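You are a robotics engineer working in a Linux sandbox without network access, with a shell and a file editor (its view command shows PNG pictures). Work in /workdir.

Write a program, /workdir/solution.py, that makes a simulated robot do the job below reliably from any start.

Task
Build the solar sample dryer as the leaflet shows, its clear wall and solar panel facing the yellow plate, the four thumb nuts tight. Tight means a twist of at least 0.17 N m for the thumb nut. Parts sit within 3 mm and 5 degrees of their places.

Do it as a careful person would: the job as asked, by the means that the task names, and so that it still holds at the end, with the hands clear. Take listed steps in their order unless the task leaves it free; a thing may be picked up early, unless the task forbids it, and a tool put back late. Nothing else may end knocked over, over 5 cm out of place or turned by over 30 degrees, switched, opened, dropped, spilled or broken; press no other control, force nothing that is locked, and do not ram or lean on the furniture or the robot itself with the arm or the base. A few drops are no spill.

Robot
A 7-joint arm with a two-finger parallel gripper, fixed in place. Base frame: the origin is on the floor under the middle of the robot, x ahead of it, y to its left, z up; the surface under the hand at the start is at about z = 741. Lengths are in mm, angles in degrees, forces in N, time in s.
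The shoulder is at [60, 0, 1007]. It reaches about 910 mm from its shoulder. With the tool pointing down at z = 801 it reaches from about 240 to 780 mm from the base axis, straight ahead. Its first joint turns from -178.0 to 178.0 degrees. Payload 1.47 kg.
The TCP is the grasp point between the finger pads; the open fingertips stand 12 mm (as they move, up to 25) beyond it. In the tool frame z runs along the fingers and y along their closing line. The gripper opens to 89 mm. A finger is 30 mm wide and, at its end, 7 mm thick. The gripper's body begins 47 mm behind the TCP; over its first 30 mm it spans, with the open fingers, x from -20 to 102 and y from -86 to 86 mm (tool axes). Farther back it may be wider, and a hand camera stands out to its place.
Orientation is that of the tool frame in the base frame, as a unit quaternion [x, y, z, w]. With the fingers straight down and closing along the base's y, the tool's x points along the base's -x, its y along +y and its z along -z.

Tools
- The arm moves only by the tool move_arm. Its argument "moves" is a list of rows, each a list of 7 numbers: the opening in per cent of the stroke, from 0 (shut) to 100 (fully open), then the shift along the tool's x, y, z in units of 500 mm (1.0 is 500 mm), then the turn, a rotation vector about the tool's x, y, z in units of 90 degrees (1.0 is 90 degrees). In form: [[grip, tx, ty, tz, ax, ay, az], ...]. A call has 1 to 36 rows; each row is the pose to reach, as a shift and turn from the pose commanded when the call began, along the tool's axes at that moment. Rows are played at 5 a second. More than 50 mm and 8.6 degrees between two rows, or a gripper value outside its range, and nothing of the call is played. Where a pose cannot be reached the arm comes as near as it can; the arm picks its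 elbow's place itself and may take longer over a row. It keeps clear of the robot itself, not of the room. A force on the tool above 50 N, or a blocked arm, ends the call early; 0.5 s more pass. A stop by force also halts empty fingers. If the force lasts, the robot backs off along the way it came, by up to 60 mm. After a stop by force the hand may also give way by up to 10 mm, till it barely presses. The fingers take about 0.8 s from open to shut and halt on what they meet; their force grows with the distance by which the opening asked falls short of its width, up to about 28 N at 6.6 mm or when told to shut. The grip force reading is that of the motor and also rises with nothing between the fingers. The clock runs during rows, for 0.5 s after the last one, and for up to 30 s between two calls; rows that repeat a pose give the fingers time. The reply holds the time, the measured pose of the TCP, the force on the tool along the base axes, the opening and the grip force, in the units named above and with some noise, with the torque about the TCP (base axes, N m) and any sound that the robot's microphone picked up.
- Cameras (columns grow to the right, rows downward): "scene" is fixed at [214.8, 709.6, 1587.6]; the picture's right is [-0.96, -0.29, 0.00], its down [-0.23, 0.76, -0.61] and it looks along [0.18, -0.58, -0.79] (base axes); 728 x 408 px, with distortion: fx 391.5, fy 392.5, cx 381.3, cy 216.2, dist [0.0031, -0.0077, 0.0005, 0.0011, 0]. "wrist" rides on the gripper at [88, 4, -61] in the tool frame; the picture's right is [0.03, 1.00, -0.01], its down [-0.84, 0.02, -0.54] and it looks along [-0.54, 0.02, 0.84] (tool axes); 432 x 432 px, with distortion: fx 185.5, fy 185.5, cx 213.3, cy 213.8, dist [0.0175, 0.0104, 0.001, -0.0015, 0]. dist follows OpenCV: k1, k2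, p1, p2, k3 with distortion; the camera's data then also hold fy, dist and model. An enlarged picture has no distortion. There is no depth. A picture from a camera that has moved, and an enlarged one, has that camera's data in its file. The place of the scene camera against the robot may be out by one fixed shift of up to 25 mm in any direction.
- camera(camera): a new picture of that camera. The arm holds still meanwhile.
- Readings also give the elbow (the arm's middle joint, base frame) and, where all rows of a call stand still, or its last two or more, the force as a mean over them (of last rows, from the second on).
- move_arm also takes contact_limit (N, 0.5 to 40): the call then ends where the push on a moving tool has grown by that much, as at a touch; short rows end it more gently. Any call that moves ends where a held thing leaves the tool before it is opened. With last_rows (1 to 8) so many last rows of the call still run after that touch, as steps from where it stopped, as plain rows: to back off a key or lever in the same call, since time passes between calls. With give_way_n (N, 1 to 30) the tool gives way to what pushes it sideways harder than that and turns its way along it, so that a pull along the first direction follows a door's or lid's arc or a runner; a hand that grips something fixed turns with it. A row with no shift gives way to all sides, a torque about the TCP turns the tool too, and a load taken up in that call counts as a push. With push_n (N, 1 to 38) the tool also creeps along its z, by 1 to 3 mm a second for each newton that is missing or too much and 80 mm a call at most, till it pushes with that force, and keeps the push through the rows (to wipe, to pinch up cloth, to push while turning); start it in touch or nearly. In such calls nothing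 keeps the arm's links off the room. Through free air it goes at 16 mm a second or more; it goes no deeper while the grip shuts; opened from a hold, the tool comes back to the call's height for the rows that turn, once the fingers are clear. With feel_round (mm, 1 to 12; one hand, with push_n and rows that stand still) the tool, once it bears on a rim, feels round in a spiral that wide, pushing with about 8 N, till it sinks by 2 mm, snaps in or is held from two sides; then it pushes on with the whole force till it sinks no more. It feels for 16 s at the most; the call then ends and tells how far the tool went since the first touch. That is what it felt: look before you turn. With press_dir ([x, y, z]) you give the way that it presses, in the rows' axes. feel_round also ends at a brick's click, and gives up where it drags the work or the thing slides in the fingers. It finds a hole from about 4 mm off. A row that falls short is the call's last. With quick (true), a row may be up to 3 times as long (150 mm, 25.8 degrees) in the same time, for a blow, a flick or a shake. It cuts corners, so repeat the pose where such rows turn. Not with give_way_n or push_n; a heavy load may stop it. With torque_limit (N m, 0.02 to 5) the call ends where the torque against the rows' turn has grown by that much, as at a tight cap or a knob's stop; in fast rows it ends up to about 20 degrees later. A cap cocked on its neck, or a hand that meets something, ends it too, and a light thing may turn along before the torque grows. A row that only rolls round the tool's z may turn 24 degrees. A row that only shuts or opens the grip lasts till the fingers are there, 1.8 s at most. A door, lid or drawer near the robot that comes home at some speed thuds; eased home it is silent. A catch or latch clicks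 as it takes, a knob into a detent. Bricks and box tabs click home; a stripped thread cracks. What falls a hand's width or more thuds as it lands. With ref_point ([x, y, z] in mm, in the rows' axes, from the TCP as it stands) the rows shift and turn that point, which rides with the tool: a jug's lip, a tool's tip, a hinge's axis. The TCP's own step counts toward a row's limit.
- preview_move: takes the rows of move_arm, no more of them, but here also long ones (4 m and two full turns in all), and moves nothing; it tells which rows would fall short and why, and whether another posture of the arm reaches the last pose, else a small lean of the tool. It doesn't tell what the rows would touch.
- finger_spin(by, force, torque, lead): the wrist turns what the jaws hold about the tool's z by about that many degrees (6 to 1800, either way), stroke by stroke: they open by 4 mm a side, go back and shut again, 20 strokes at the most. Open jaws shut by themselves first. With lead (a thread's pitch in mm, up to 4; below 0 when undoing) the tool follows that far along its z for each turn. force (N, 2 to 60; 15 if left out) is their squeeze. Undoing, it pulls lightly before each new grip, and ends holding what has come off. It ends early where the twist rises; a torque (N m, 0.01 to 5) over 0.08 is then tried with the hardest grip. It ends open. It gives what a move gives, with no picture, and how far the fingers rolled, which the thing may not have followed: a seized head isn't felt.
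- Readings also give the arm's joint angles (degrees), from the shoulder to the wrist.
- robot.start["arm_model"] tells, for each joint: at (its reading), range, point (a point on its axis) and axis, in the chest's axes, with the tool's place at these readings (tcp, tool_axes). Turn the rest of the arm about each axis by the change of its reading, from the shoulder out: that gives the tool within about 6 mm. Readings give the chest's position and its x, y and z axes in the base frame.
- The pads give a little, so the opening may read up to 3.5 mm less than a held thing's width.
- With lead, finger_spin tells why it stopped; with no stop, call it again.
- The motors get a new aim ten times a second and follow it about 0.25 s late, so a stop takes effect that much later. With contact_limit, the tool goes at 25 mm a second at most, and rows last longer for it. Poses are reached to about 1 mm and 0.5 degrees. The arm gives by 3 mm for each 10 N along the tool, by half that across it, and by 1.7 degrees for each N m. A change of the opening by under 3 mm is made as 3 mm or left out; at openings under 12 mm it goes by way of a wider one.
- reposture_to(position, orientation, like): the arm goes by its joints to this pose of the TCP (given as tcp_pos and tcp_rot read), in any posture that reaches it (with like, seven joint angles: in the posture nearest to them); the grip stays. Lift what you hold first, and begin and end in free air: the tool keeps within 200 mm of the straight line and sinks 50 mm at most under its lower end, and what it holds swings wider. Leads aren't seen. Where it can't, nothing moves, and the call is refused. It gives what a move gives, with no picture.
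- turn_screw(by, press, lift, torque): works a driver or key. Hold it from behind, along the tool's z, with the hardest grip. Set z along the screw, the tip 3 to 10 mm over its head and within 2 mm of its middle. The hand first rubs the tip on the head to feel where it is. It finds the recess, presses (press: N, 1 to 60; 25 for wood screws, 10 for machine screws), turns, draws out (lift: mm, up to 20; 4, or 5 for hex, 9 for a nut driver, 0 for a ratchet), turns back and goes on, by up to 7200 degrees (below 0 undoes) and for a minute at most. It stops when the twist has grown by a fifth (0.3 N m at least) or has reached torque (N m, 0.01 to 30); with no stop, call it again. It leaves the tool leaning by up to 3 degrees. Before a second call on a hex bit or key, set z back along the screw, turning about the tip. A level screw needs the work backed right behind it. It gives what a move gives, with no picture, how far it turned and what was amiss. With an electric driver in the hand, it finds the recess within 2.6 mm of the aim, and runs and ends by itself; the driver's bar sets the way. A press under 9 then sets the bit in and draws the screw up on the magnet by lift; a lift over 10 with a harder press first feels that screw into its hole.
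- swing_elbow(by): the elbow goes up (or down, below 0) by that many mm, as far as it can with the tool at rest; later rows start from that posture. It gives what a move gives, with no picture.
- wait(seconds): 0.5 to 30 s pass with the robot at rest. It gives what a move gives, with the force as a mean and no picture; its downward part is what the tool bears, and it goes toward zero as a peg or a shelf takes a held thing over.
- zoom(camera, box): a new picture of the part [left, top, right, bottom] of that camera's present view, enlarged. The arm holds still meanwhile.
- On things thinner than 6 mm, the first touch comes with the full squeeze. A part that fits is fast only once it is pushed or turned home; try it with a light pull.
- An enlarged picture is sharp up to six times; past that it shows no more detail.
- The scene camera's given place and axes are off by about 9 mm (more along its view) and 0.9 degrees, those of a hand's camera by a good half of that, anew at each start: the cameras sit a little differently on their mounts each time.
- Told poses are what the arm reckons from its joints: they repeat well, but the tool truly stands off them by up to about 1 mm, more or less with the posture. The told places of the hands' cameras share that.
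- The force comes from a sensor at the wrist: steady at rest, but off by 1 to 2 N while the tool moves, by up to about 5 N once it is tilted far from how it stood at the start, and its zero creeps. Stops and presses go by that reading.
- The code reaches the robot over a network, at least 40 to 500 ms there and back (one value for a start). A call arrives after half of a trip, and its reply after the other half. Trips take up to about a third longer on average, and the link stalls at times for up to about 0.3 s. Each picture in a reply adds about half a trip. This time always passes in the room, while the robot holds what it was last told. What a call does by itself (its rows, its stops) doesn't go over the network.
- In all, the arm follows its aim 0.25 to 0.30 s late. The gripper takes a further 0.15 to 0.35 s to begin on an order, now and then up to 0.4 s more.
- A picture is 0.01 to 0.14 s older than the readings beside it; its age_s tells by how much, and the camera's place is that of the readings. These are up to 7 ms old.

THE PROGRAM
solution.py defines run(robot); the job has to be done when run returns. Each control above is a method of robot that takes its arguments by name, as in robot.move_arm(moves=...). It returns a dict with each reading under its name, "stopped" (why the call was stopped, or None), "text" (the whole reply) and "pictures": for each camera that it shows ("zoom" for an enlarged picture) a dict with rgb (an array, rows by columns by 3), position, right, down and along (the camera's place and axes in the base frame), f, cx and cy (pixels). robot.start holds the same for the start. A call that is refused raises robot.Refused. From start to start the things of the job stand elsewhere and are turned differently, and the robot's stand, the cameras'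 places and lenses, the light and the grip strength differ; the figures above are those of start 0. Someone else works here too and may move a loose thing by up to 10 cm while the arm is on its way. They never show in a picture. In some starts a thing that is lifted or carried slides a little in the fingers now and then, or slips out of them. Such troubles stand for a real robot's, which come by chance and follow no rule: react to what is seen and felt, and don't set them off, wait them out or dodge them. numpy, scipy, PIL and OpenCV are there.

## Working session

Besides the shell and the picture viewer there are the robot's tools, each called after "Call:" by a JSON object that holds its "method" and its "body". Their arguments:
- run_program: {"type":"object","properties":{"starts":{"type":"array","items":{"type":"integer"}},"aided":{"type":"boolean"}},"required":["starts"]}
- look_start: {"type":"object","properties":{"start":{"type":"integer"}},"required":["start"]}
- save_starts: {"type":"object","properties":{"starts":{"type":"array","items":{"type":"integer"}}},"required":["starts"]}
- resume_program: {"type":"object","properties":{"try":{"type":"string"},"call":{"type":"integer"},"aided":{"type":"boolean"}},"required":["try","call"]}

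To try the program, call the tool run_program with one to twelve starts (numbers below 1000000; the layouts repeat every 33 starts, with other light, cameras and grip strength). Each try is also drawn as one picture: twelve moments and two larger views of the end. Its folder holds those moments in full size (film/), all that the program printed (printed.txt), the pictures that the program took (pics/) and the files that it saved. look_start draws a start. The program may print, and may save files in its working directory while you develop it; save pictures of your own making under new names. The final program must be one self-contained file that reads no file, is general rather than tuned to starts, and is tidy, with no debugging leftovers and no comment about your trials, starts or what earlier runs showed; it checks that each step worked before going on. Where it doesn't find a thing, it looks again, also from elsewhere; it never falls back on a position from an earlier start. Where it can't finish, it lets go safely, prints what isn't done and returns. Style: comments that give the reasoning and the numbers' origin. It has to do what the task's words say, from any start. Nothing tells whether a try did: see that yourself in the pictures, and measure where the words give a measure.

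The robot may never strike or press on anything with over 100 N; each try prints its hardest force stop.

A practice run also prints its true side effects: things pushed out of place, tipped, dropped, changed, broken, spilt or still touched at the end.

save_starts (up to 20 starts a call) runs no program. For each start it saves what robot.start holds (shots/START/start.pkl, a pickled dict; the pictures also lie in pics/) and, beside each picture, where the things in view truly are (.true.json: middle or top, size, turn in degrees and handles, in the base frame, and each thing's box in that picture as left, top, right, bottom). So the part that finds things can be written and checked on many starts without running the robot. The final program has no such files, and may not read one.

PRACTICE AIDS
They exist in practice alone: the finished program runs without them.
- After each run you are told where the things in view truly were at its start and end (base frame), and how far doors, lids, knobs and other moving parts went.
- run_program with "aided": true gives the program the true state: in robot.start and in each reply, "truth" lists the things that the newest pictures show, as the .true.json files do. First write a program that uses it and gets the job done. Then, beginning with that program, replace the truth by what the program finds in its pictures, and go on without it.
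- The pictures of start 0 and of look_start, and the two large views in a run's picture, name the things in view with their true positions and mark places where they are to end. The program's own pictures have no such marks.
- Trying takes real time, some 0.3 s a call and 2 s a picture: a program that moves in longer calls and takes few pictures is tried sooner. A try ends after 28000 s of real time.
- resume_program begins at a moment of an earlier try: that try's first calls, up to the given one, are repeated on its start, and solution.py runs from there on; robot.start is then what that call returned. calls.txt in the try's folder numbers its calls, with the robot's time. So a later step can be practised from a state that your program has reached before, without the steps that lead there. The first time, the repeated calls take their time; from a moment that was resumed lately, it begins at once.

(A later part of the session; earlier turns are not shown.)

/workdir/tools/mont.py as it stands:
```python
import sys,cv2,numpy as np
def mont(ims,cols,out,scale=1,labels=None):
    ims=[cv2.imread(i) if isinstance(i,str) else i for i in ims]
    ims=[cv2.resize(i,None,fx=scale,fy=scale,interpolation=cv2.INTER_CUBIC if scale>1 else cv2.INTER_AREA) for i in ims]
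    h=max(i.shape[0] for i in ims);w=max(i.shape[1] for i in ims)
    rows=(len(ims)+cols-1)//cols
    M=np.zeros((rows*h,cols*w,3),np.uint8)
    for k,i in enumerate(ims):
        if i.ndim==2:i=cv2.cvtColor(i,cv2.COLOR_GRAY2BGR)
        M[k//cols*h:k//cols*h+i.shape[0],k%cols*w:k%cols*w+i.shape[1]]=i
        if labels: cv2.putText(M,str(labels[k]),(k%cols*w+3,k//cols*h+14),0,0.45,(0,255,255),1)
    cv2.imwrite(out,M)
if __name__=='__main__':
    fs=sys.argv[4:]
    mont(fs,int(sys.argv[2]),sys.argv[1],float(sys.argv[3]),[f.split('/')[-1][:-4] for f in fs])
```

```bash
cd /workdir && R=runs/047_start274 && python tools/mont.py v/p274.png 4 0.55 $R/d139_pick_panel.jpg $R/d140_over_panel.jpg $R/d141_over_panel.jpg $R/d142_pick_panel.jpg $R/d143_pick_panel.jpg $R/d146_pick_panel.jpg $R/d152_pick_panel.jpg $R/d155_pick_panel.jpg && cat src/g_find.py
```

```text
# ---------------------------------------------------------------------------------------------
# Finding things: each straight edge in a picture suggests poses, and the rest of the shape's
# edges vote on them
# ---------------------------------------------------------------------------------------------

class Sought:
    """A shape, prepared for trying many poses quickly."""

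    LOOKS = unit([d for d in itertools.product(range(-2, 3), repeat=3) if max(map(abs, d)) == 2])

    def __init__(self, name, shape):
        self.shape, self.rests = shape, rests(name, shape)
        shuffled = shape.edges[np.random.default_rng(0).permutation(len(shape.edges))]
        self.edges = shuffled[:160].astype(np.float32)
        self.shown = np.array([~hidden(self.edges[:, :3], shape.middle + 400 * look, shape.boxes)
                               for look in self.LOOKS])
        self.symmetries = symmetries(name, shape)
        self.sides, covered = [], np.zeros((0, 2, 3))
        for side in [*shape.sides, *shape.sides[:, ::-1]]:
            telling = np.linalg.norm(side[1] - side[0]) > (25 if shape.radius > 58 else 5)
            if telling and not (np.abs(covered - side).max((1, 2)) < 0.5).any():
                self.sides.append(side)
                covered = np.r_[covered, [apply(s, side) for s in self.symmetries]]

    def votes(self, poses, views, count):
        """A rough score for each pose, from `count` of the edge points."""
        total, weight = np.zeros(len(poses)), np.full(len(poses), 0.2 * count)
        middles = poses[:, :3, :3] @ self.shape.middle + poses[:, :3, 3]
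        for view in views:
            spare = self.shape.radius * view.f / 600
            beyond = np.abs(view.project(middles) - view.size / 2) - view.size / 2
            near = np.flatnonzero((beyond < spare).all(1))
            for some in np.array_split(near, len(near) // 3000 + 1) if len(near) else []:
                looks = np.einsum("nij,ni->nj", poses[some, :3, :3], view.eye - middles[some])
                seen = (inv(view.pose) @ poses[some]).astype(np.float32)
                turns = seen[:, :3, :3].transpose(0, 2, 1)
                match, length = view.match(self.edges[:count, :3] @ turns + seen[:, None, :3, 3],
                                           self.edges[:count, 3:] @ turns, view.coarse_code)
                length = length * self.shown[(looks @ self.LOOKS.T).argmax(1), :count]
                total[some] += (match * length).sum(1)
                weight[some] += length.sum(1)
        return total / weight

    def best(self, poses, views, count, keep):
        return poses[np.argsort(-self.votes(poses, views, count))[:keep]]

    def resting_on(self, floor, view, strokes):
        """Poses, at rest on a floor of that height, that put a side of the shape on a stroke."""
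        rays, poses = np.r_[strokes, strokes[:, ::-1]], [np.zeros((0, 4, 4))]
        rays = rays[(rays[..., 2] < -0.2).all(1)]
        for rest, side in itertools.product(self.rests, self.sides):
            a, b = apply(rest, side)
            if hidden(side.mean(0)[None], apply(inv(rest), [0, 0, 900]), self.shape.boxes)[0]:
                continue
            depths = (floor + np.array([a[2], b[2]]) - view.eye[2]) / rays[..., 2]
            ends = view.eye + rays * depths[..., None]
            run = (ends[:, 1] - ends[:, 0]) * [1, 1, 0]
            full = np.hypot(*(b - a)[:2])
            short = full - np.linalg.norm(run, axis=1)
            # A piece of a level side will do, if it begins at the side's end.
            fits = (short > -2.5) & (short < (0.62 * full if abs(a[2] - b[2]) < 1 else 5))
            starts = ends[fits, 0] - unit(run[fits]) * np.minimum(short[fits, None] / 2, 1.2)
            yaws = heading(run[fits].T) - heading(b - a)
            poses.append(from_twists(starts, yaws[:, None] * UP) @ shift(*-a) @ rest)
        return np.concatenate(poses)

    def along(self, start, end):
        """Poses, at any slant, that put a side of the shape on this line in space."""
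        poses = [np.zeros((0, 4, 4))]
        for (p, q), (a, b) in itertools.product([(start, end), (end, start)], self.sides):
            short = np.linalg.norm(b - a) - np.linalg.norm(q - p)
            if -3 < short < 0.62 * np.linalg.norm(b - a):
                way = unit(q - p)
                lever = np.linalg.norm(np.cross(self.edges[:, :3] - a, unit(b - a)), axis=1).max()
                rolls = np.arange(0, 360, np.clip(np.degrees(4 / lever), 2.5, 12))
                poses.append(from_twists(p - way * min(short / 2, 1.2), rolls[:, None] * way)
                             @ turn_onto(b - a, way) @ shift(*-a))
        return np.concatenate(poses)

    def distinct(self, poses, count):
        """The first so many of the poses that differ by more than the shape's symmetries."""
        corners = self.shape.middle + CORNERS[[0, 3, 5, 6]] * self.shape.size / 2
        kept, marks = [], np.zeros((0, 4, 3))
        for pose in poses:
            if not (np.linalg.norm(marks - apply(pose, corners), axis=2).max(1) < 7).any():
                kept.append(pose)
                marks = np.r_[marks, [apply(pose @ s, corners) for s in self.symmetries]]
                if len(kept) == count:
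                    break
        return kept


def lines_in_space(views, bench, known):
    """The ends of the straight edges that several pictures agree on, and that lie on none of the
    known boxes; the clearest first."""
    lines = [np.zeros((0, 2, 3))]
    for a, b in itertools.combinations(views, 2):
        if np.linalg.norm(a.eye - b.eye) > 260:
            continue
        # A stroke and its camera span a plane; the edge is where two such planes meet.
        planes_a, planes_b = (unit(np.cross(v.strokes[:, 0], v.strokes[:, 1])) for v in (a, b))
        depths = (planes_b @ (b.eye - a.eye)) / (a.strokes @ planes_b.T + 1e-9)
        heights = a.eye[2] + a.strokes[..., 2:] * depths - bench
        i, j = np.nonzero(((heights > -4) & (heights < 220)).all(1) & (np.abs(planes_a @ planes_b.T) < 0.99))
        ends = a.eye + a.strokes[i] * depths[i, :, j][..., None]
        run = b.strokes[j, 1:] - b.strokes[j, :1]
        low, high = np.sort(dot(unit(ends - b.eye) - b.strokes[j, :1], run) / dot(run, run)).T
        shared, spanned = np.minimum(high, 1) - np.maximum(low, 0), np.maximum(high, 1) - np.minimum(low, 0)
        lines.append(ends[shared > 0.6 * spanned])
    lines = np.concatenate(lines)[:30000]
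    if not len(lines):
        return []
    runs = lines[:, 1:] - lines[:, :1]
    points, support = lines[:, :1] + np.linspace(0.05, 0.95, 9)[:, None] * runs, 0
    for view in views:
        seen, directions = apply(inv(view.pose), points), unit(runs) @ view.pose[:3, :3]
        match, length = view.match(seen, directions, view.coarse_code)
        support = support + ((match - 0.35) * (length > 0)).mean(1)
    return [lines[k] for k in np.argsort(-support * np.linalg.norm(runs[:, 0], axis=1)**0.3)[:2000]
            if np.median(distances(points[k], known)) > 2]


class Finder:
    FOUND = 0.28  # even a blurred, grainy camera matches a true pose better than this
    EXPECTED = 0.2  # less will do where no wide search has had the chance to fit noise

    def __init__(self, world):
        self.world = world
        self.doubted = []  # things that a close look did not bear out
        self.let_go = None  # the part that last left the fingers, as it was then in the base's axes

    def homes(self, name):
        """Where the kit's stands would hold a part, with the play that they leave it."""
        world, stand, places = self.world, None, []
        handled = self.let_go is not None and self.let_go.name == name
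        if name.endswith("wall"):
            stand, places = "rack", [shift(x, y, RACK_FLOOR) @ turn(x=lean) @ stance for y, _ in RACK_SLOTS
                                     for x in (-2, 0, 2) for lean in ticks(6, 1.5)
                                     for stance in [shift()] + [on_end(name)] * handled]
        elif name == "mast":
            stand, places = "holder", [shift(z=HOLDER_FLOOR)]
        elif name == "panel":
            stand, places = "holder", [shift(0, PEG_Y, PEG_TOP - PANEL_BORE) @ turn(z=yaw)
                                       for yaw in range(0, 360, 90)]
        poses = [thing.pose @ scaled(place, world.scale) for thing in world.named(stand) for place in places]
        poses = list(self.vacant(np.reshape(poses, (-1, 4, 4)), world.shapes[name]))
        if handled:  # a rod, a groove or a socket may have guided its fall
            falls = [base.pose @ raised(self.let_go.pose, -depth) for base in world.named("base")
                     for depth in np.arange(-4, self.let_go.skin[:, 2].min(), 2)]
            poses += [pose for pose in falls if world.room(world.shapes[name], pose, world.things) < 1]
        if handled and name == "post":  # on a free rod, turned so that it stays on its pocket's rim
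            poses += [base.pose @ scaled(shift(x, y, DECK) @ turn(z=yaw), world.scale)
                      for base in world.named("base") for x, y in RODS[-world.wanted["post"]:]
                      for yaw in range(0, 90, 6)]
        return np.reshape(poses, (-1, 4, 4))

    def suggestions(self, sought, views, lines):
        """Poses that the pictures' strokes, and those lines in space, suggest; the best first."""
        poses = []
        for view, (middle, radius) in itertools.product(views, self.world.floors()):
            if radius == np.inf or view.shows(middle + 0.5 * radius * CORNERS).any():
                some = sought.resting_on(middle[2], view, view.strokes)
                some = some[np.hypot(*(some[:, :2, 3] - middle[:2]).T) < radius]
                poses.append(sought.best(some, [view], 60, 100))
        slanted = (some for line in lines if len(some := sought.along(*line)))
        poses += [sought.best(some, views, 60, 20) for some in itertools.islice(slanted, 100)]
        return self.vacant(sought.best(np.concatenate(poses), views, 160, 3000), sought.shape)[:800]

    def brassy(self, sought, views, count):
        """Poses at the spots, just over a floor, that are yellower than their surroundings. A nut
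        on its rim shows few clear edges, but brass is the deepest colour in the kit."""
        spots = []
        for view, (middle, radius) in itertools.product(views, self.world.floors()):
            rows, columns = np.nonzero((view.yellow == cv2.dilate(view.yellow, np.ones((15, 15))))
                                       & (view.yellow > packed(0.02)))
            rays = view.rays(np.c_[columns, rows])
            points = view.eye + rays * (middle[2] + 12 - view.eye[2]) / np.minimum(rays[:, 2:], -0.01)
            spots += list(points[np.hypot(*(points - middle)[:, :2].T) < radius])
        spots, known = np.reshape(spots, (-1, 3)), self.known_boxes()
        spots, poses = spots[distances(spots, known) > 3], []
        if len(spots):
            shown = np.array([view.shows(spots, known) for view in views])
            values = np.array([sample(view.yellow, view.project(spots[None]))[0] for view in views])
            spots = spots[np.argsort(-(values * shown).sum(0) / (shown.sum(0) + 1))]
        while len(spots) and len(poses) < count * len(sought.rests):
            for rest in sought.rests:
                pose = shift(*spots[0] - [*apply(rest, sought.shape.middle)[:2], 12]) @ rest
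                yaws = range(0, 360, 15 if abs(rest[2, 2]) < 0.9 else 360)
                some = variations(pose, shift(*spots[0]), ticks(6, 1.5), ticks(6, 1.5), [0], [0], [0], yaws)
                poses.append(max(sought.best(some, views, 160, 25), key=lambda p: self.world.agreement(
                    Thing("nut", sought.shape, p), views).evidence))
            spots = spots[np.linalg.norm(spots - spots[0], axis=1) > 15]
        return poses

    def vacant(self, poses, shape):
        """The poses that don't put the shape's middle where a known thing is."""
        middles = poses[:, :3] @ np.r_[shape.middle, 1]
        vacant = distances(middles, self.known_boxes()) > 1
        for thing in self.world.things:
            vacant &= np.linalg.norm(middles - thing.middle, axis=1) > 10
        return poses[vacant]

    def known_boxes(self):
        return [b for thing in self.world.things for b in thing.boxes]

    def find(self, name, views, count, lines):
        """Up to so many things of that name besides the known ones, each with its agreement."""
        shapes, at_home = self.world.shapes, []
        # A short wall would fit on a long one's edges and the other way round, so both are tried.
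        rivals = ["black wall" if name == "louvred wall" else "louvred wall"] if name.endswith("wall") else []
        for rival in [name] + rivals:
            sought = Sought(rival, shapes[rival])
            poses = sought.distinct(sought.best(self.homes(rival), views, 160, 120), 10)
            at_home += [Thing(rival, shapes[rival], pose) for pose in poses]
        found = [(thing, seen) for thing, seen in self.confirm(at_home, [], views) if thing.name == name]
        if len(found) < count or lines:
            sought = Sought(name, shapes[name])
            untried = self.suggestions(sought, views, lines)
            for batch in range(3):  # one strong line in the room can draw a whole batch to itself
                poses = sought.distinct(untried, 3 * count + 6)
                for pose in poses:
                    untried = untried[np.linalg.norm(untried[:, :3, 3] - pose[:3, 3], axis=1) > 50]
                if name == "nut" and not batch:
                    poses += self.brassy(sought, views, count + 3)
                guesses = [Thing(name, shapes[name], pose) for pose in poses]
                found = self.confirm([thing for thing, _ in found], guesses, views)
                if len(found) >= count:
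                    break
        if _S.get("verbose"): log("  cand", name, *["|" * (k == count) + "%.2f/%.1f" % s[:2] for k, (t, s) in enumerate(found[:count + 2])])  #DBG
        return found[:count]

    def confirm(self, at_home, astray, views):
        """Those of the guessed things that hold up when they are fitted; the surest first."""
        world, found = self.world, []
        for thing in at_home + astray + [twin for guess in astray for twin in world.twins(guess)]:
            if thing.name == "base" and dot(thing.pose[:3, 1], world.rear) < 0:
                thing.pose = thing.pose @ turn(z=180)  # pushed aside, it still faces much the same way
            seen = world.refit(thing, self.showing(thing, views))
            doubts = sum(max(old.off(thing.pose)) < 6 for old in self.doubted if old.name == thing.name)
            if doubts < 3 and (seen.sureness > self.EXPECTED if thing in at_home
                               else seen.sureness > self.FOUND and self.credible(thing, views)):
                found.append((thing, seen))
        # Of readings of the same edges, the true one explains most and would not topple.
        kept = []
        found.sort(key=lambda pair: -pair[1].evidence * world.poise(pair[0]))
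        for thing, seen in found:
            if all(distances(thing.skin, other.boxes).min() > -1 for other, _ in kept):
                kept.append((thing, seen))
        return sorted(kept, key=lambda pair: -pair[1].sureness)

    def credible(self, thing, views):
        """A thing rests on something less steep than the leaflet and passes through nothing but a
        slot, and more than a rim of it has to show."""
        def room(but):
            return world.room(thing.shape, thing.pose, [other for other in world.things if other.name != but])

        world = self.world
        if room("leaflet") > 3.5 or room("rack" if thing.name.endswith("wall") else None) < -3.5:
            return False
        if thing.name == "leaflet":  # too large for one picture, but its edges are very clear
            return world.agreement(thing, views).match > 0.6
        return any(world.agreement(thing, [view]).sights > 0.4 for view in views)

    def reread(self, thing, views, foot):
        """Turns a thing over if that explains clearly more of close pictures, and tells whether it does.
        From afar, a nut is too small to show how it lies, so each way is tried at the point `foot`."""
        world, pose = self.world, thing.pose
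        seen, guesses = world.agreement(thing, views), [(twin.pose, 0) for twin in world.twins(thing)]
        if thing.name == "nut" and seen.match < 0.7:
            guesses += [(shift(*foot) @ turn(z=yaw) @ shift(*-apply(rest, thing.shape.middle)[:2]) @ rest, 8)
                        for rest in rests("nut", thing.shape)
                        for yaw in range(0, 360, 30 if abs(rest[2, 2]) < 0.9 else 360)]
        readings = [(1.1 * seen.evidence * world.poise(thing) + 3, pose)]
        for guess, reach in guesses:
            thing.pose = guess
            evidence = world.refit(thing, views, reach, 15).evidence
            if world.agreement(thing, views[-1:]).match > self.FOUND:
                readings.append((evidence * world.poise(thing), thing.pose))
        thing.pose = max(readings, key=lambda reading: reading[0])[1]
        log("reread", thing.name, np.array([r[0] for r in readings]).round()) if thing.pose is not pose else 0  #DBG
        return thing.pose is not pose

    def doubt(self, thing, pose):
        """Forgets a thing that proved not to be at that pose, or of no use there."""
        self.doubted.append(Thing(thing.name, thing.shape, pose))
        self.world.things.remove(thing)

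    def spot_base(self, view):
        """The base as one picture shows it, with its evidence. Its size isn't known yet, so its
        distance is left free."""
        world, best = self.world, (None, 0)
        sought = Sought("base", world.shapes["base"])
        poses = np.concatenate([sought.resting_on(ROUGH_BENCH + d, view, view.strokes) for d in ticks(48, 6)])
        strips = [[(x, y, DECK) for x in ticks(45, 3)] for y in (-82.5, -65)]  # on the plate, and beside it
        poses = sought.distinct(sought.best(poses, [view], 160, 200), 4)
        for pose, yaw in itertools.product(poses, (0, 180)):
            base = Thing("base", sought.shape, pose @ turn(z=yaw))
            world.fit(base, [view], (4, 4, 10, 1, 1, 2), (4, 3, 2, 1))
            seen = world.agreement(base, [view])
            plate, deck = (view.colours(apply(base.pose, np.multiply(s, world.scale))) + 20 for s in strips)
            if seen.match > self.FOUND and seen.evidence > best[1] and len(plate) and len(deck):
                red, _, blue = np.median(plate, 0) / np.median(deck, 0)
                if red > 1.3 and red > 1.2 * blue:
                    best = base, seen.evidence
        return best

    @staticmethod
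    def showing(thing, views):
        return [view for view in views if view.shows(thing.skin[::5]).any()]

    def take_stock(self, views, fallen=False):
        """Forgets things that are no longer in their places, and finds missing ones. With
        `fallen`, it also looks for things that lean on others."""
        known = list(self.world.things)
        unseen = [thing for thing in known if not self.still_there(thing, views)]
        self.find_missing(views, fallen)  # a fallen part may be all that hides them
        if gone := [thing for thing in unseen if not self.still_there(thing, views)]:
            log("forget", [(thing.name, thing.middle) for thing in gone])  #DBG
            self.world.things = [thing for thing in known if thing not in gone]
            self.find_missing(views, fallen)
        self.name_long_walls(views)

    def still_there(self, thing, views):
        views, pose = self.showing(thing, views), thing.pose
        if (thing.name == "leaflet" or self.world.agreement(thing, views).sights < 1.2
                or self.world.refit(thing, views, 6, 5).match > self.FOUND):
            return True
        thing.pose = pose
        return False

    def find_missing(self, views, fallen):
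        world, unexplained, explained = self.world, views, 0
        for name in world.missing():
            for thing in world.things[explained:]:
                others = world.round_about(thing)
                unexplained = [view.without(thing.shape, thing.pose, others) for view in unexplained]
            explained = len(world.things)
            lines = lines_in_space(unexplained, world.bench, self.known_boxes()) if fallen else []
            found = self.find(name, unexplained, world.wanted[name] - len(world.named(name)), lines)
            log("found", name, [(t.middle.round(), round(angle_between(t.pose[:3, 2], UP)), np.array(s[:2])) for t, s in found])  #DBG
            world.things += [thing for thing, _ in found]

    def name_long_walls(self, views):
        """The black and the clear wall have one shape; the darker is the black one."""
        walls, tones = self.world.named("black wall", "clear wall"), []
        for wall in walls:
            points, others = wall.middle + 0.98 * (wall.skin - wall.middle), self.world.round_about(wall)
            tones.append(np.concatenate([view.colours(points, others) for view in views]))
        if len(walls) == 2 and min(map(len, tones)) > 100:
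            log("wall tones", [np.median(t) for t in tones])  #DBG
            darker = int(np.median(tones[1]) < np.median(tones[0]))
            walls[darker].name, walls[1 - darker].name = "black wall", "clear wall"
```

View /workdir/v/p274.png

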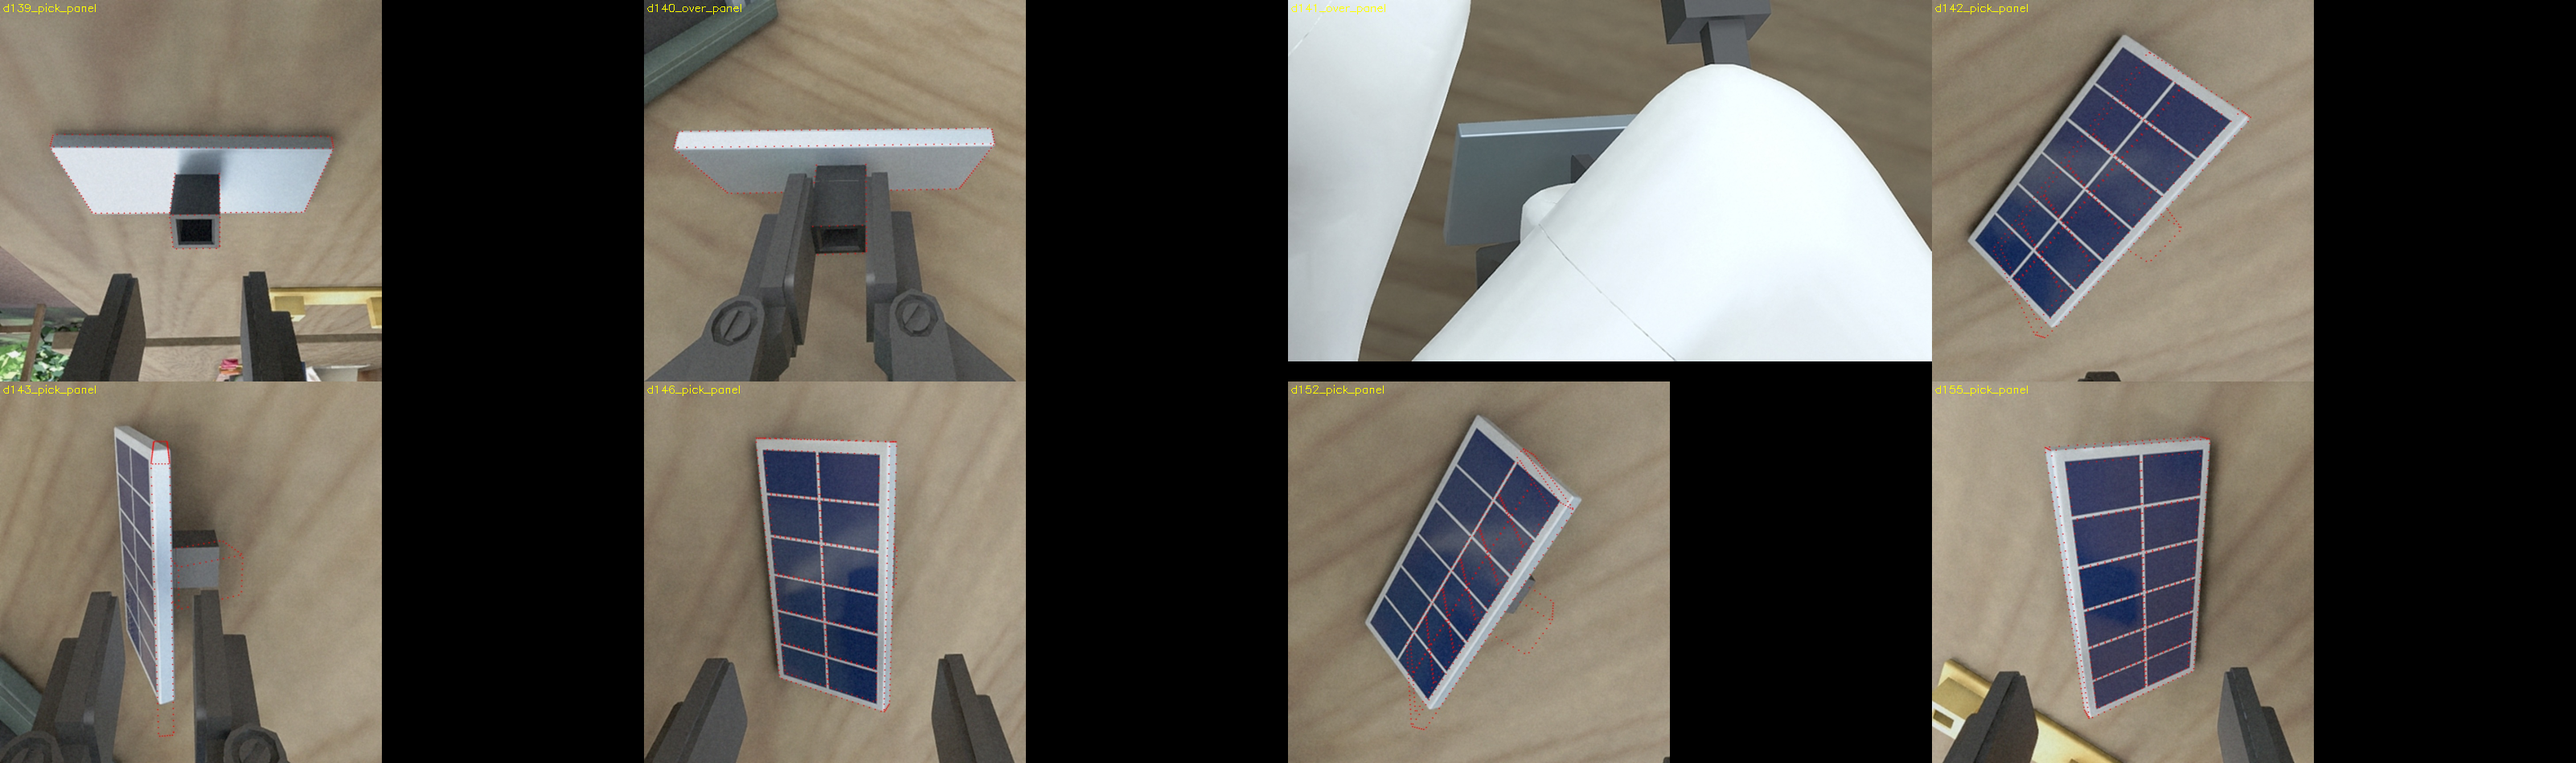

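```bash
cd /workdir && cat src/h_plan.py
```

```text
# ---------------------------------------------------------------------------------------------
# Planning: which grasp takes a part to its seat, by way of which stops to grip it anew, and
# which shove helps where no grasp will do
# ---------------------------------------------------------------------------------------------

class Grasp:
    """A tool pose in a part's axes. In `frame`, it closes across `width` along y, leans about
    that line, and has the pads' lowest point at `floor`."""

    def __init__(self, frame, width, floor, lean, cost=0):
        cos, sin = np.cos(np.radians(lean)), abs(np.sin(np.radians(lean)))
        # The point 10 mm behind the tips lies over the origin. The pads' corners have a radius of 4 mm.
        height = floor + 4 + 6 * cos + 11 * sin
        self.tool = frame @ pointing_down([0, 0, height], 0, lean) @ shift(z=10 - fingertip(width))
        self.width, self.cost = width, cost


# Down on the bench, the camera lets the hand lean by 35 degrees to one side and the cable box by
# 55 to the other: just enough for a quarter turn.
LEANS = (0, 10, -10, 20, -20, 28, -28, 35, -35, 45, -45, 55, -55)


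def grasps_of(name, scale):
    over, flat, across = turn(y=90), turn(x=90), turn(z=90)
    end = wall_length(name) / 2
    sites = {  # frame, width, floor, cost; the part's symmetries give the rest
        "post": [(shift(), 23.9, 67, 0), (shift(z=76) @ over, 23.9, -10, 1),
                 (shift(z=90) @ over, 23.9, -3, 2), (shift(z=52) @ over, 23.9, -3, 2)],
        "wall": [(shift(), 3.9, 60, 0), (shift(end - 35), 3.9, 48, 1), (shift(end - 10), 3.9, 68, 2),
                 (shift(0, 0, 44) @ over, 3.9, end - 24, 2),
                 *[(shift(x, 0, 44) @ flat, WALL_HEIGHT, floor, cost)  # by its edges
                   for x in (0, end - 35, end - 12) for floor, cost in ((-7, 3), (-3, 4))]],
        "screen": [(shift(), 11.8, 12, 0), (across, 39.6, 12, 1),  # by its handle
                   (shift(77) @ across, 7.9, 14, 3), (shift(77, 0, 32) @ across @ over, 7.9, 30, 4),
                   (shift(y=48), 5.8, 4.5, 4)],  # by an end plate or a rail
        "roof": [(across, 52.2, 7.5, 0), (shift(), 52.2, 7.5, 2),  # by the fan's frame
                 (shift(y=MAST_Y), 20.9, 7.5, 4), (shift(y=MAST_Y) @ across, 20.9, 7.5, 4)],
        "nut": [(shift(), 24.4, 3.5, 0), (shift(z=16) @ over, 24.4, -10, 1),
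                (shift(z=-3) @ over, 24.4, -15, 1), *[(shift(z=z) @ over, 24.4, -10, 4) for z in (-5, 21)]],
        "fan": [(shift(), 43.8, 16, 0),  # above the rim of the frame that it goes into
                (shift(z=19) @ over, 43.8, -2, 1), (shift(z=9) @ over, 43.8, -2, 1)],
        "mast": [(shift(), 12, 48, 0), (shift(z=62) @ over, 12, -5, 1), (shift(z=42) @ over, 12, -5, 2)],
        "panel": [(PANEL_FACE, 55.9, -13, 0), *[(PANEL_FACE @ shift(x), 55.9, -8, 2) for x in (-38, 0, 38)],
                  # Tipped, it has an edge on the bench, which a finger can only reach at a slant.
                  *[(PANEL_FACE @ shift(x, 0, -3) @ turn(x=30), 51.4, -14.5, 5) for x in (-28, 28)],
                  (PANEL_FACE @ shift(z=-3) @ turn(x=-90), 6, 13, 3),  # by its faces
                  (shift(z=8) @ across @ turn(y=-135), 19, -10, 3)],  # by its socket
    }[name.split()[-1]]
    return [Grasp(scaled(frame, scale) @ turn(z=yaw), width * scale, floor * scale, lean, cost)
            for frame, width, floor, cost in sites for yaw in (0, 180) for lean in LEANS]


# Where a part may be set down: its pose in the axes of a host (or of the world, with no host),
# and the heights above that pose at which it may meet a rim on the way down.
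Place = namedtuple("Place", "host pose rims cost", defaults=(0,))
# tool: the grasp's pose on the part as it lies now. openings: to take it, and to let it go.
Carry = namedtuple("Carry", "tool width openings setback place")
# The thing goes through `poses`, touched at one of `contacts`. Each is a point and the way `back`
# from it, in the thing's own axes.
Shove = namedtuple("Shove", "thing poses contacts cost back path setback", defaults=(None, None, 0))


def effort(poses, rise):
    """What it costs to work at these tool poses, and to rise from them; infinite out of reach."""
    lean = angle_between(poses[..., :3, 2], -UP)
    costs, steep = np.full(lean.shape, np.inf), lean < 73
    worst = np.maximum(strain(poses[steep]), strain(raised(poses[steep], rise)))
    roll = posture(poses[steep])[0][6]
    costs[steep] = np.where(worst < 0.97, worst**2 + (lean[steep] / 35)**2 + (roll / 200)**2, np.inf)
    return costs


class Planner:
    CARRY = 3.0  # the cost of each further pick, on the scale of effort()
    WRIST = Body([box(110, 110, 110)])

    def __init__(self, world, cameras):
        self.world, self.cameras, self.hands = world, cameras, {}
        self.tried = []  # in this step: where picks and shoves began, and where there was no way on
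        # What lies between the things' feet is known to be bench.
        feet = np.concatenate([thing.skin for thing in world.things])
        self.ground = cv2.convexHull(feet[np.abs(feet[:, 2] - world.bench) < 8, :2].astype(np.float32))

    def hand(self, opening):
        if opening not in self.hands:
            self.hands[opening] = Body(self.cameras.hand(opening))
        return self.hands[opening]

    def inland(self, point):
        return cv2.pointPolygonTest(self.ground, (float(point[0]), float(point[1])), True)

    def where(self, place):
        return self.world.named(place.host)[0].pose @ place.pose if place.host else place.pose

    def crowding(self, pose, opening, things):
        """What it costs that the hand has little room. The fingertips may come down to a floor."""
        room = min(self.world.room(self.hand(opening), raised(pose, 3), things),
                   self.world.room(self.WRIST, shift(*posture(pose)[1]), things))
        return (3 / room)**2 if room > 1.5 else np.inf

    def tries(self, pose):
        return sum(max(gap(pose, other)) < 12 for other in self.tried)

    def setback(self, pose, opening):
        """How far back along the tool the hand has to come down to a pose, as the roof overhangs
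        the walls; infinite if there is no way."""
        hand, dryer = self.hand(opening), self.world.dryer
        for back in (0, 25, 50, 75):
            above = withdrawn(pose @ shift(z=-back), 25)
            way = straight(pose, above, 13) + straight(above, raised(above, 100), 13)
            if all(self.world.room(hand, p, [dryer]) > (3 if back else 1) for p in way):
                return back
        return np.inf

    def opening_for(self, pose, width, part, things):
        """The cost of opening the fingers round a part, and how far they open: less where it is tight."""
        cost, opening = np.inf, width
        for play, risk in ((15, 0), (10, 0.7), (6, 2)):
            if risk < cost:
                option = min(width + play, STROKE)
                cost, opening = min((cost, opening), (risk + self.crowding(pose, option, things), option))
        overhung = any(self.world.room(self.hand(opening), withdrawn(pose, distance), [part]) < -0.5
                       for distance in (12, 24, 36))
        return np.inf if overhung else cost, opening

    def grasps(self, thing):
        """The grasps that keep the thing clear of the hand's body, and their poses on each of its turns."""
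        grasps = [g for g in grasps_of(thing.name, self.world.scale)
                  if distances(apply(inv(g.tool), thing.shape.skin), self.hand(STROKE).boxes[-6:]).min() > 4]
        return grasps, np.array([np.array(symmetries(thing.name, thing.shape)) @ g.tool for g in grasps])

    def rough_costs(self, grasps, poses, rise):
        """The costs (grasp, turn) of gripping at these poses, with only the bench in the way."""
        lows = np.array([(p[:, 2] @ self.hand(g.width).corners).min(1) for g, p in zip(grasps, poses)])
        costs, clear = np.full(lows.shape, np.inf), lows > self.world.bench - 1.5
        costs[clear] = effort(poses[clear], rise)
        return costs + np.array([[grasp.cost / 2] for grasp in grasps])

    def free_spots(self, thing):
        """A few points of the bench, within easy reach, that have room for the thing."""
        spots = np.array([at_bearing(bearing, distance, self.world.bench)
                          for bearing in range(-80, 120, 4) for distance in range(400, 640, 30)])
        boxes = [b for other in self.world.besides(thing) for b in other.boxes]
        spare = np.minimum(distances(spots + 15 * UP, boxes), [2 * self.inland(spot) for spot in spots])
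        away = np.linalg.norm(spots - thing.middle, axis=1)
        merit = np.minimum(spare - thing.shape.radius, 70) - 0.04 * away
        for _ in range(4):
            yield (spot := spots[merit.argmax()])
            merit[np.linalg.norm(spots - spot, axis=1) < 90] = -np.inf

    def bench_places(self, thing, lies):
        """Free places to set the thing down, lying in each of those ways."""
        shape, others = thing.shape, self.world.besides(thing)
        poses = [shift(*spot) @ turn(z=yaw) @ shift(*-apply(lie, shape.middle)[:2]) @ lie
                 for spot in self.free_spots(thing) for lie in lies for yaw in range(0, 360, 30)]
        return [Place(None, p, [0]) for p in poses if self.world.room(shape, raised(p, 8), others) > 7]

    def rack_places(self, wall):
        """Free slots, in which a wall can stand as usual or on its end. Their play lets it go in
        at a lean, though less smoothly, which spares the hand as much of its own lean."""
        world, places = self.world, []
        stances = [(turn(x=lean) @ on_end(wall.name), 2 * abs(lean)) for lean in (0, -5, 5)]
        for rack, (y, length) in itertools.product(world.named("rack"), RACK_SLOTS):
            slot, rims = shift(0, y, RACK_FLOOR), [(RACK_TOP - RACK_FLOOR) * world.scale]
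            middle = apply(rack.pose @ scaled(slot, world.scale), wall.shape.middle)
            if all(np.linalg.norm(other.middle - middle) > 20 for other in world.besides(wall)):
                places += [Place("rack", scaled(slot @ pose, world.scale), rims, cost)
                           for pose, cost in stances + [(shift(), 0)] * (length > wall_length(wall.name))]
        return places

    def move_aside(self, thing, earlier):
        """A Carry to a free place, if the dryer would keep the hand from the thing once those
        earlier parts are built in."""
        block = Shape(self.world.scale, 20, [box(220, 180, (0, ROOF_TOP))])  # 5 mm to spare all round
        grown = Thing("base", block, self.world.dryer.pose)
        if distances(thing.skin, grown.boxes).min() > 80:
            return None
        later = copy.copy(self)
        later.world = copy.copy(self.world)
        later.world.things = self.world.things + [grown]
        places = later.bench_places(thing, [shift()])  # free both now and then
        later.world.things = [other for other in later.world.things if other not in earlier]
        return self.route(thing, [], places) if places and not later.route(thing, [], places) else None

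    def next_move(self, thing, seat):
        """What comes first on the thing's way to its seat: a Carry, a Shove or, failing both, None."""
        goals, shoves = [seat], self.shoves(thing)
        if thing.name == "panel" and thing.pose[2, 2] < -0.5:
            # It lies on its face. Stood on its edge, and 10 degrees beyond, it sinks onto its socket.
            goals = self.bench_places(thing, [lying(thing.shape, turn(x=100)[:3, 2])])
        if goals and (move := self.route(thing, shoves, goals)):
            return move
        spot = next(self.free_spots(thing))
        self.tried.append(shift(*thing.middle))

        def demerit(shove):  # toward open bench, but not back to where it has been
            end = apply(shove.poses[-1], thing.shape.middle)
            return self.tries(shift(*end)), np.linalg.norm(end - spot)

        shoves.sort(key=demerit)
        return next(filter(None, map(self.stroke, shoves + self.shoves_of_neighbours(thing))), None)

    def route(self, thing, shoves, goals):
        """The first move on the cheapest way to one of the goals, or None if there is no way.

        Places are the nodes of a graph, and a grasp that works at two of them links them. Room for
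        the hand is slow to reckon, so it is checked only along the way that looks best so far.
        """
        others, turns = self.world.besides(thing), symmetries(thing.name, thing.shape)
        grasps, tools = self.grasps(thing)
        starts = [Place(None, pose, [0]) for pose in [thing.pose] + [shove.poses[-1] for shove in shoves]]
        places = starts + goals + self.bench_places(thing, rests(thing.name, thing.shape))
        places += self.rack_places(thing) if thing.name.endswith("wall") else []
        # Over the bench, a part may be let go a few millimetres early, if the fingers touch first.
        poses = [[self.where(place) for place in places],
                 [raised(self.where(place), 0 if place.host else 5) for place in places]]
        costs = np.array([[self.rough_costs(grasps, pose @ tools, place.rims[0] + 25)
                           for pose, place in zip(some, places)] for some in poses])
        costs[1] += np.array([place.cost for place in places])[:, None, None]
        costs[1, :len(starts)] = np.inf
        outset = np.r_[0, [shove.cost for shove in shoves], np.full(len(places) - len(starts), np.inf)]
        openings = {}  # of the uses that have been checked: (take or put, place, grasp, turn)
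        while True:
            (take, put), total, came = costs.min(3), outset, []
            for _ in range(4):  # at most so many carries
                held = total[:, None] + take
                arrived = held.min(0) + put + self.CARRY
                came.append((held.argmin(0), arrived.argmin(1)))
                total = np.minimum(outset, arrived.min(1))
            node, uses = len(starts) + total[len(starts):][:len(goals)].argmin(), []
            if total[node] == np.inf:
                return None
            while node >= len(starts):
                sources, by = came.pop()
                g = by[node]
                uses = [(k, n, g, costs[k, n, g].argmin()) for k, n in enumerate((sources[g], node))] + uses
                node = sources[g]
            unchecked = set(uses) - set(openings)
            for use in unchecked:
                k, n, g, s = use
                part, tool = Thing(thing.name, thing.shape, poses[k][n]), poses[k][n] @ tools[g, s]
                cost, openings[use] = self.opening_for(tool, grasps[g].width, part, others)
                if np.isfinite(cost) and (back := self.setback(tool, openings[use])):
                    cost += back / 10 if n < len(starts) else np.inf
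                costs[use] += cost + 2 * self.tries(tool)**2
            if unchecked:
                continue
            log("plan", thing.name, [(int(n), int(g), round(costs[k, n, g, s], 1), to_polar(poses[k][n] @ tools[g, s]).round()) for k, n, g, s in uses])  #DBG
            if node == 0:
                (_, _, g, first), (_, n, _, second) = uses[:2]
                place = places[n]._replace(pose=places[n].pose @ turns[second] @ inv(turns[first]))
                return Carry(tools[g, first], grasps[g].width, [openings[use] for use in uses[:2]],
                             self.setback(thing.pose @ tools[g, first], openings[uses[0]]), place)
            if shove := self.stroke(shoves[node - 1]):
                return shove
            outset[node] = np.inf

    def touch(self, thing, pose, point, orientation, back, clearance):
        """The shut hand's pose with its tips drawn back from a point of the thing, which lies at
        `pose`, until they are that clear of it."""
        hand = shift(*apply(pose, point)) @ orientation @ shift(z=-fingertip(0))
        fingers = apply(inv(pose) @ hand, self.fingers)
        length = 200.0
        while length > 0:
            free = distances(fingers + length * back, thing.shape.boxes).min() - clearance
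            if free <= 0.1:
                break
            length -= free
        return shift(*pose[:3, :3] @ back * length) @ hand

    def grazes(self, thing, point, orientation, back):
        """Whether the fingers would miss the thing if they came 2 mm higher or to the side."""
        up = thing.pose[2, :3]
        errors = 2 * np.array([0 * up, up, np.cross(up, back), np.cross(back, up)])
        hands = [self.touch(thing, thing.pose, point + error, orientation, back, 0) for error in errors]
        return any(gap(hands[0], hand)[0] > 8 for hand in hands)

    @cached_property
    def fingers(self):
        return skin(self.hand(0).boxes[:6], 4)

    def stroke(self, shove):
        """The shove with the easiest path of the shut fingertips that does it, or None."""
        thing, poses, others = shove.thing, shove.poses, self.world.besides(shove.thing)
        bearing, way = bearing_of(thing.middle)[0], (poses[-1] - poses[0]) @ np.r_[shove.contacts[0][0], 1]
        turns = np.array([turn(z=side) @ turn(y=-lean) @ pointing_down([0, 0, 0], heading(way) - side + roll)
                          for lean in (0, 8, 15, 22, 30, 40, 50)
                          for side in bearing + np.arange(0, 360, 30 if lean else 360)
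                          for roll in range(0, 360, 90)])
        for point, back in shove.contacts:
            tips = [apply(pose, point + 25 * back) for pose in poses]
            efforts = np.max([effort(shift(*tip) @ turns @ shift(z=-fingertip(0)), 40) for tip in tips], 0)
            for k in np.argsort(efforts)[:np.isfinite(efforts).sum()]:
                path = [self.touch(thing, poses[0], point, turns[k], back, 5)]
                if self.tries(path[0]) > 1:
                    break
                if (np.isfinite(effort(path[0], 40) + self.crowding(path[0], 0, self.world.things))
                        and not self.grazes(thing, point, turns[k], back)):
                    path += [self.touch(thing, pose, point, turns[k], back, -0.5) for pose in poses]
                    if all(np.isfinite(effort(pose, 0) + self.crowding(pose, 0, others)) for pose in path):
                        setback = max(self.setback(path[0], 0), self.setback(path[-1], 0))
                        if np.isfinite(setback):
                            return shove._replace(back=back, path=np.array(path), setback=setback)
        return None

    def shoves(self, thing):
        """The ways to slide or swing a thing that keep it on the bench and off the others."""
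        world, others, shoves = self.world, self.world.besides(thing), []
        long_side = max(thing.pose[:3, :3].T * thing.shape.size[:, None] * [1, 1, 0], key=np.linalg.norm)
        slides = [(np.r_[apply(turn(z=angle), distance * unit(long_side)), 0, 0, 0], 0, distance / 50)
                  for angle in range(0, 360, 30) for distance in (35, 80)]
        swings = [(np.r_[0, 0, 0, 0, 0, angle], lever, abs(angle) / 60)
                  for angle in (-60, -35, 35, 60) for lever in (-0.4, 0.4) if thing.shape.radius > 35]
        if thing.name == "panel" and thing.pose[2, 2] > 0.98:
            slides = []  # it would topple off its socket
        low, high = thing.skin[:, 2].min(), thing.skin[:, 2].max()
        levels = [low + 18] if not slides else np.arange(low + 1.2, high - 2, max(5, (high - low) / 5))
        for twist, lever, cost in slides + swings:
            poses = [about(thing.middle, from_twist(twist * k)) @ thing.pose for k in np.linspace(0, 1, 7)]
            rooms = [world.room(thing.shape, raised(pose, 4), others) for pose in poses]
            inland = self.inland(apply(poses[-1], thing.shape.middle))
            if min(rooms) > min(rooms[0], 3) - 1 and inland > min(self.inland(thing.middle) - 1, 20):
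                # A finger is wide enough to push 11 mm off its middle, which keeps the hand off the dryer.
                aside = unit(np.cross(UP, twist[:3]))
                aside *= 11 * np.sign(dot(aside, thing.middle - world.dryer.middle))
                points = apply(inv(thing.pose), [[*(thing.middle + lever * long_side + offset)[:2], z]
                                                 for offset in (0, aside) for z in levels])
                back = unit(points[0] - apply(inv(poses[0]) @ poses[1], points[0]))
                contacts = self.drags(thing, twist[:3]) + [(point, back) for point in points]
                shoves.append(Shove(thing, poses, contacts, 2 * self.CARRY + cost))
        return shoves

    @staticmethod
    def drags(thing, way):
        """Contacts on the face of a wall that lies flat, where the fingertips grip better than the
        floor does. Drawn from ahead of its middle, it keeps its heading."""
        if not (thing.name.endswith("wall") and abs(thing.pose[2, 1]) > 0.95 and way.any()):
            return []
        face, ahead = np.array([0, np.sign(thing.pose[2, 1]), 0]), unit(way @ thing.pose[:3, :3] * [1, 0, 1])
        farthest = 1 / np.abs(ahead / (thing.shape.size / 2 - 14)).max()
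        return [(thing.shape.middle + share * farthest * ahead, face) for share in (0.5, 1, 0)]

    def shoves_of_neighbours(self, thing):
        """The slides that take a large loose neighbour away from a thing."""
        def apart(other, pose):
            return distances(thing.skin, placed(pose, other.shape.boxes)).min()

        return [shove for other in self.world.named("roof", "screen")
                if other is not thing and apart(other, other.pose) < 30 for shove in self.shoves(other)
                if apart(other, shove.poses[-1]) > apart(other, other.pose) + 20]
```

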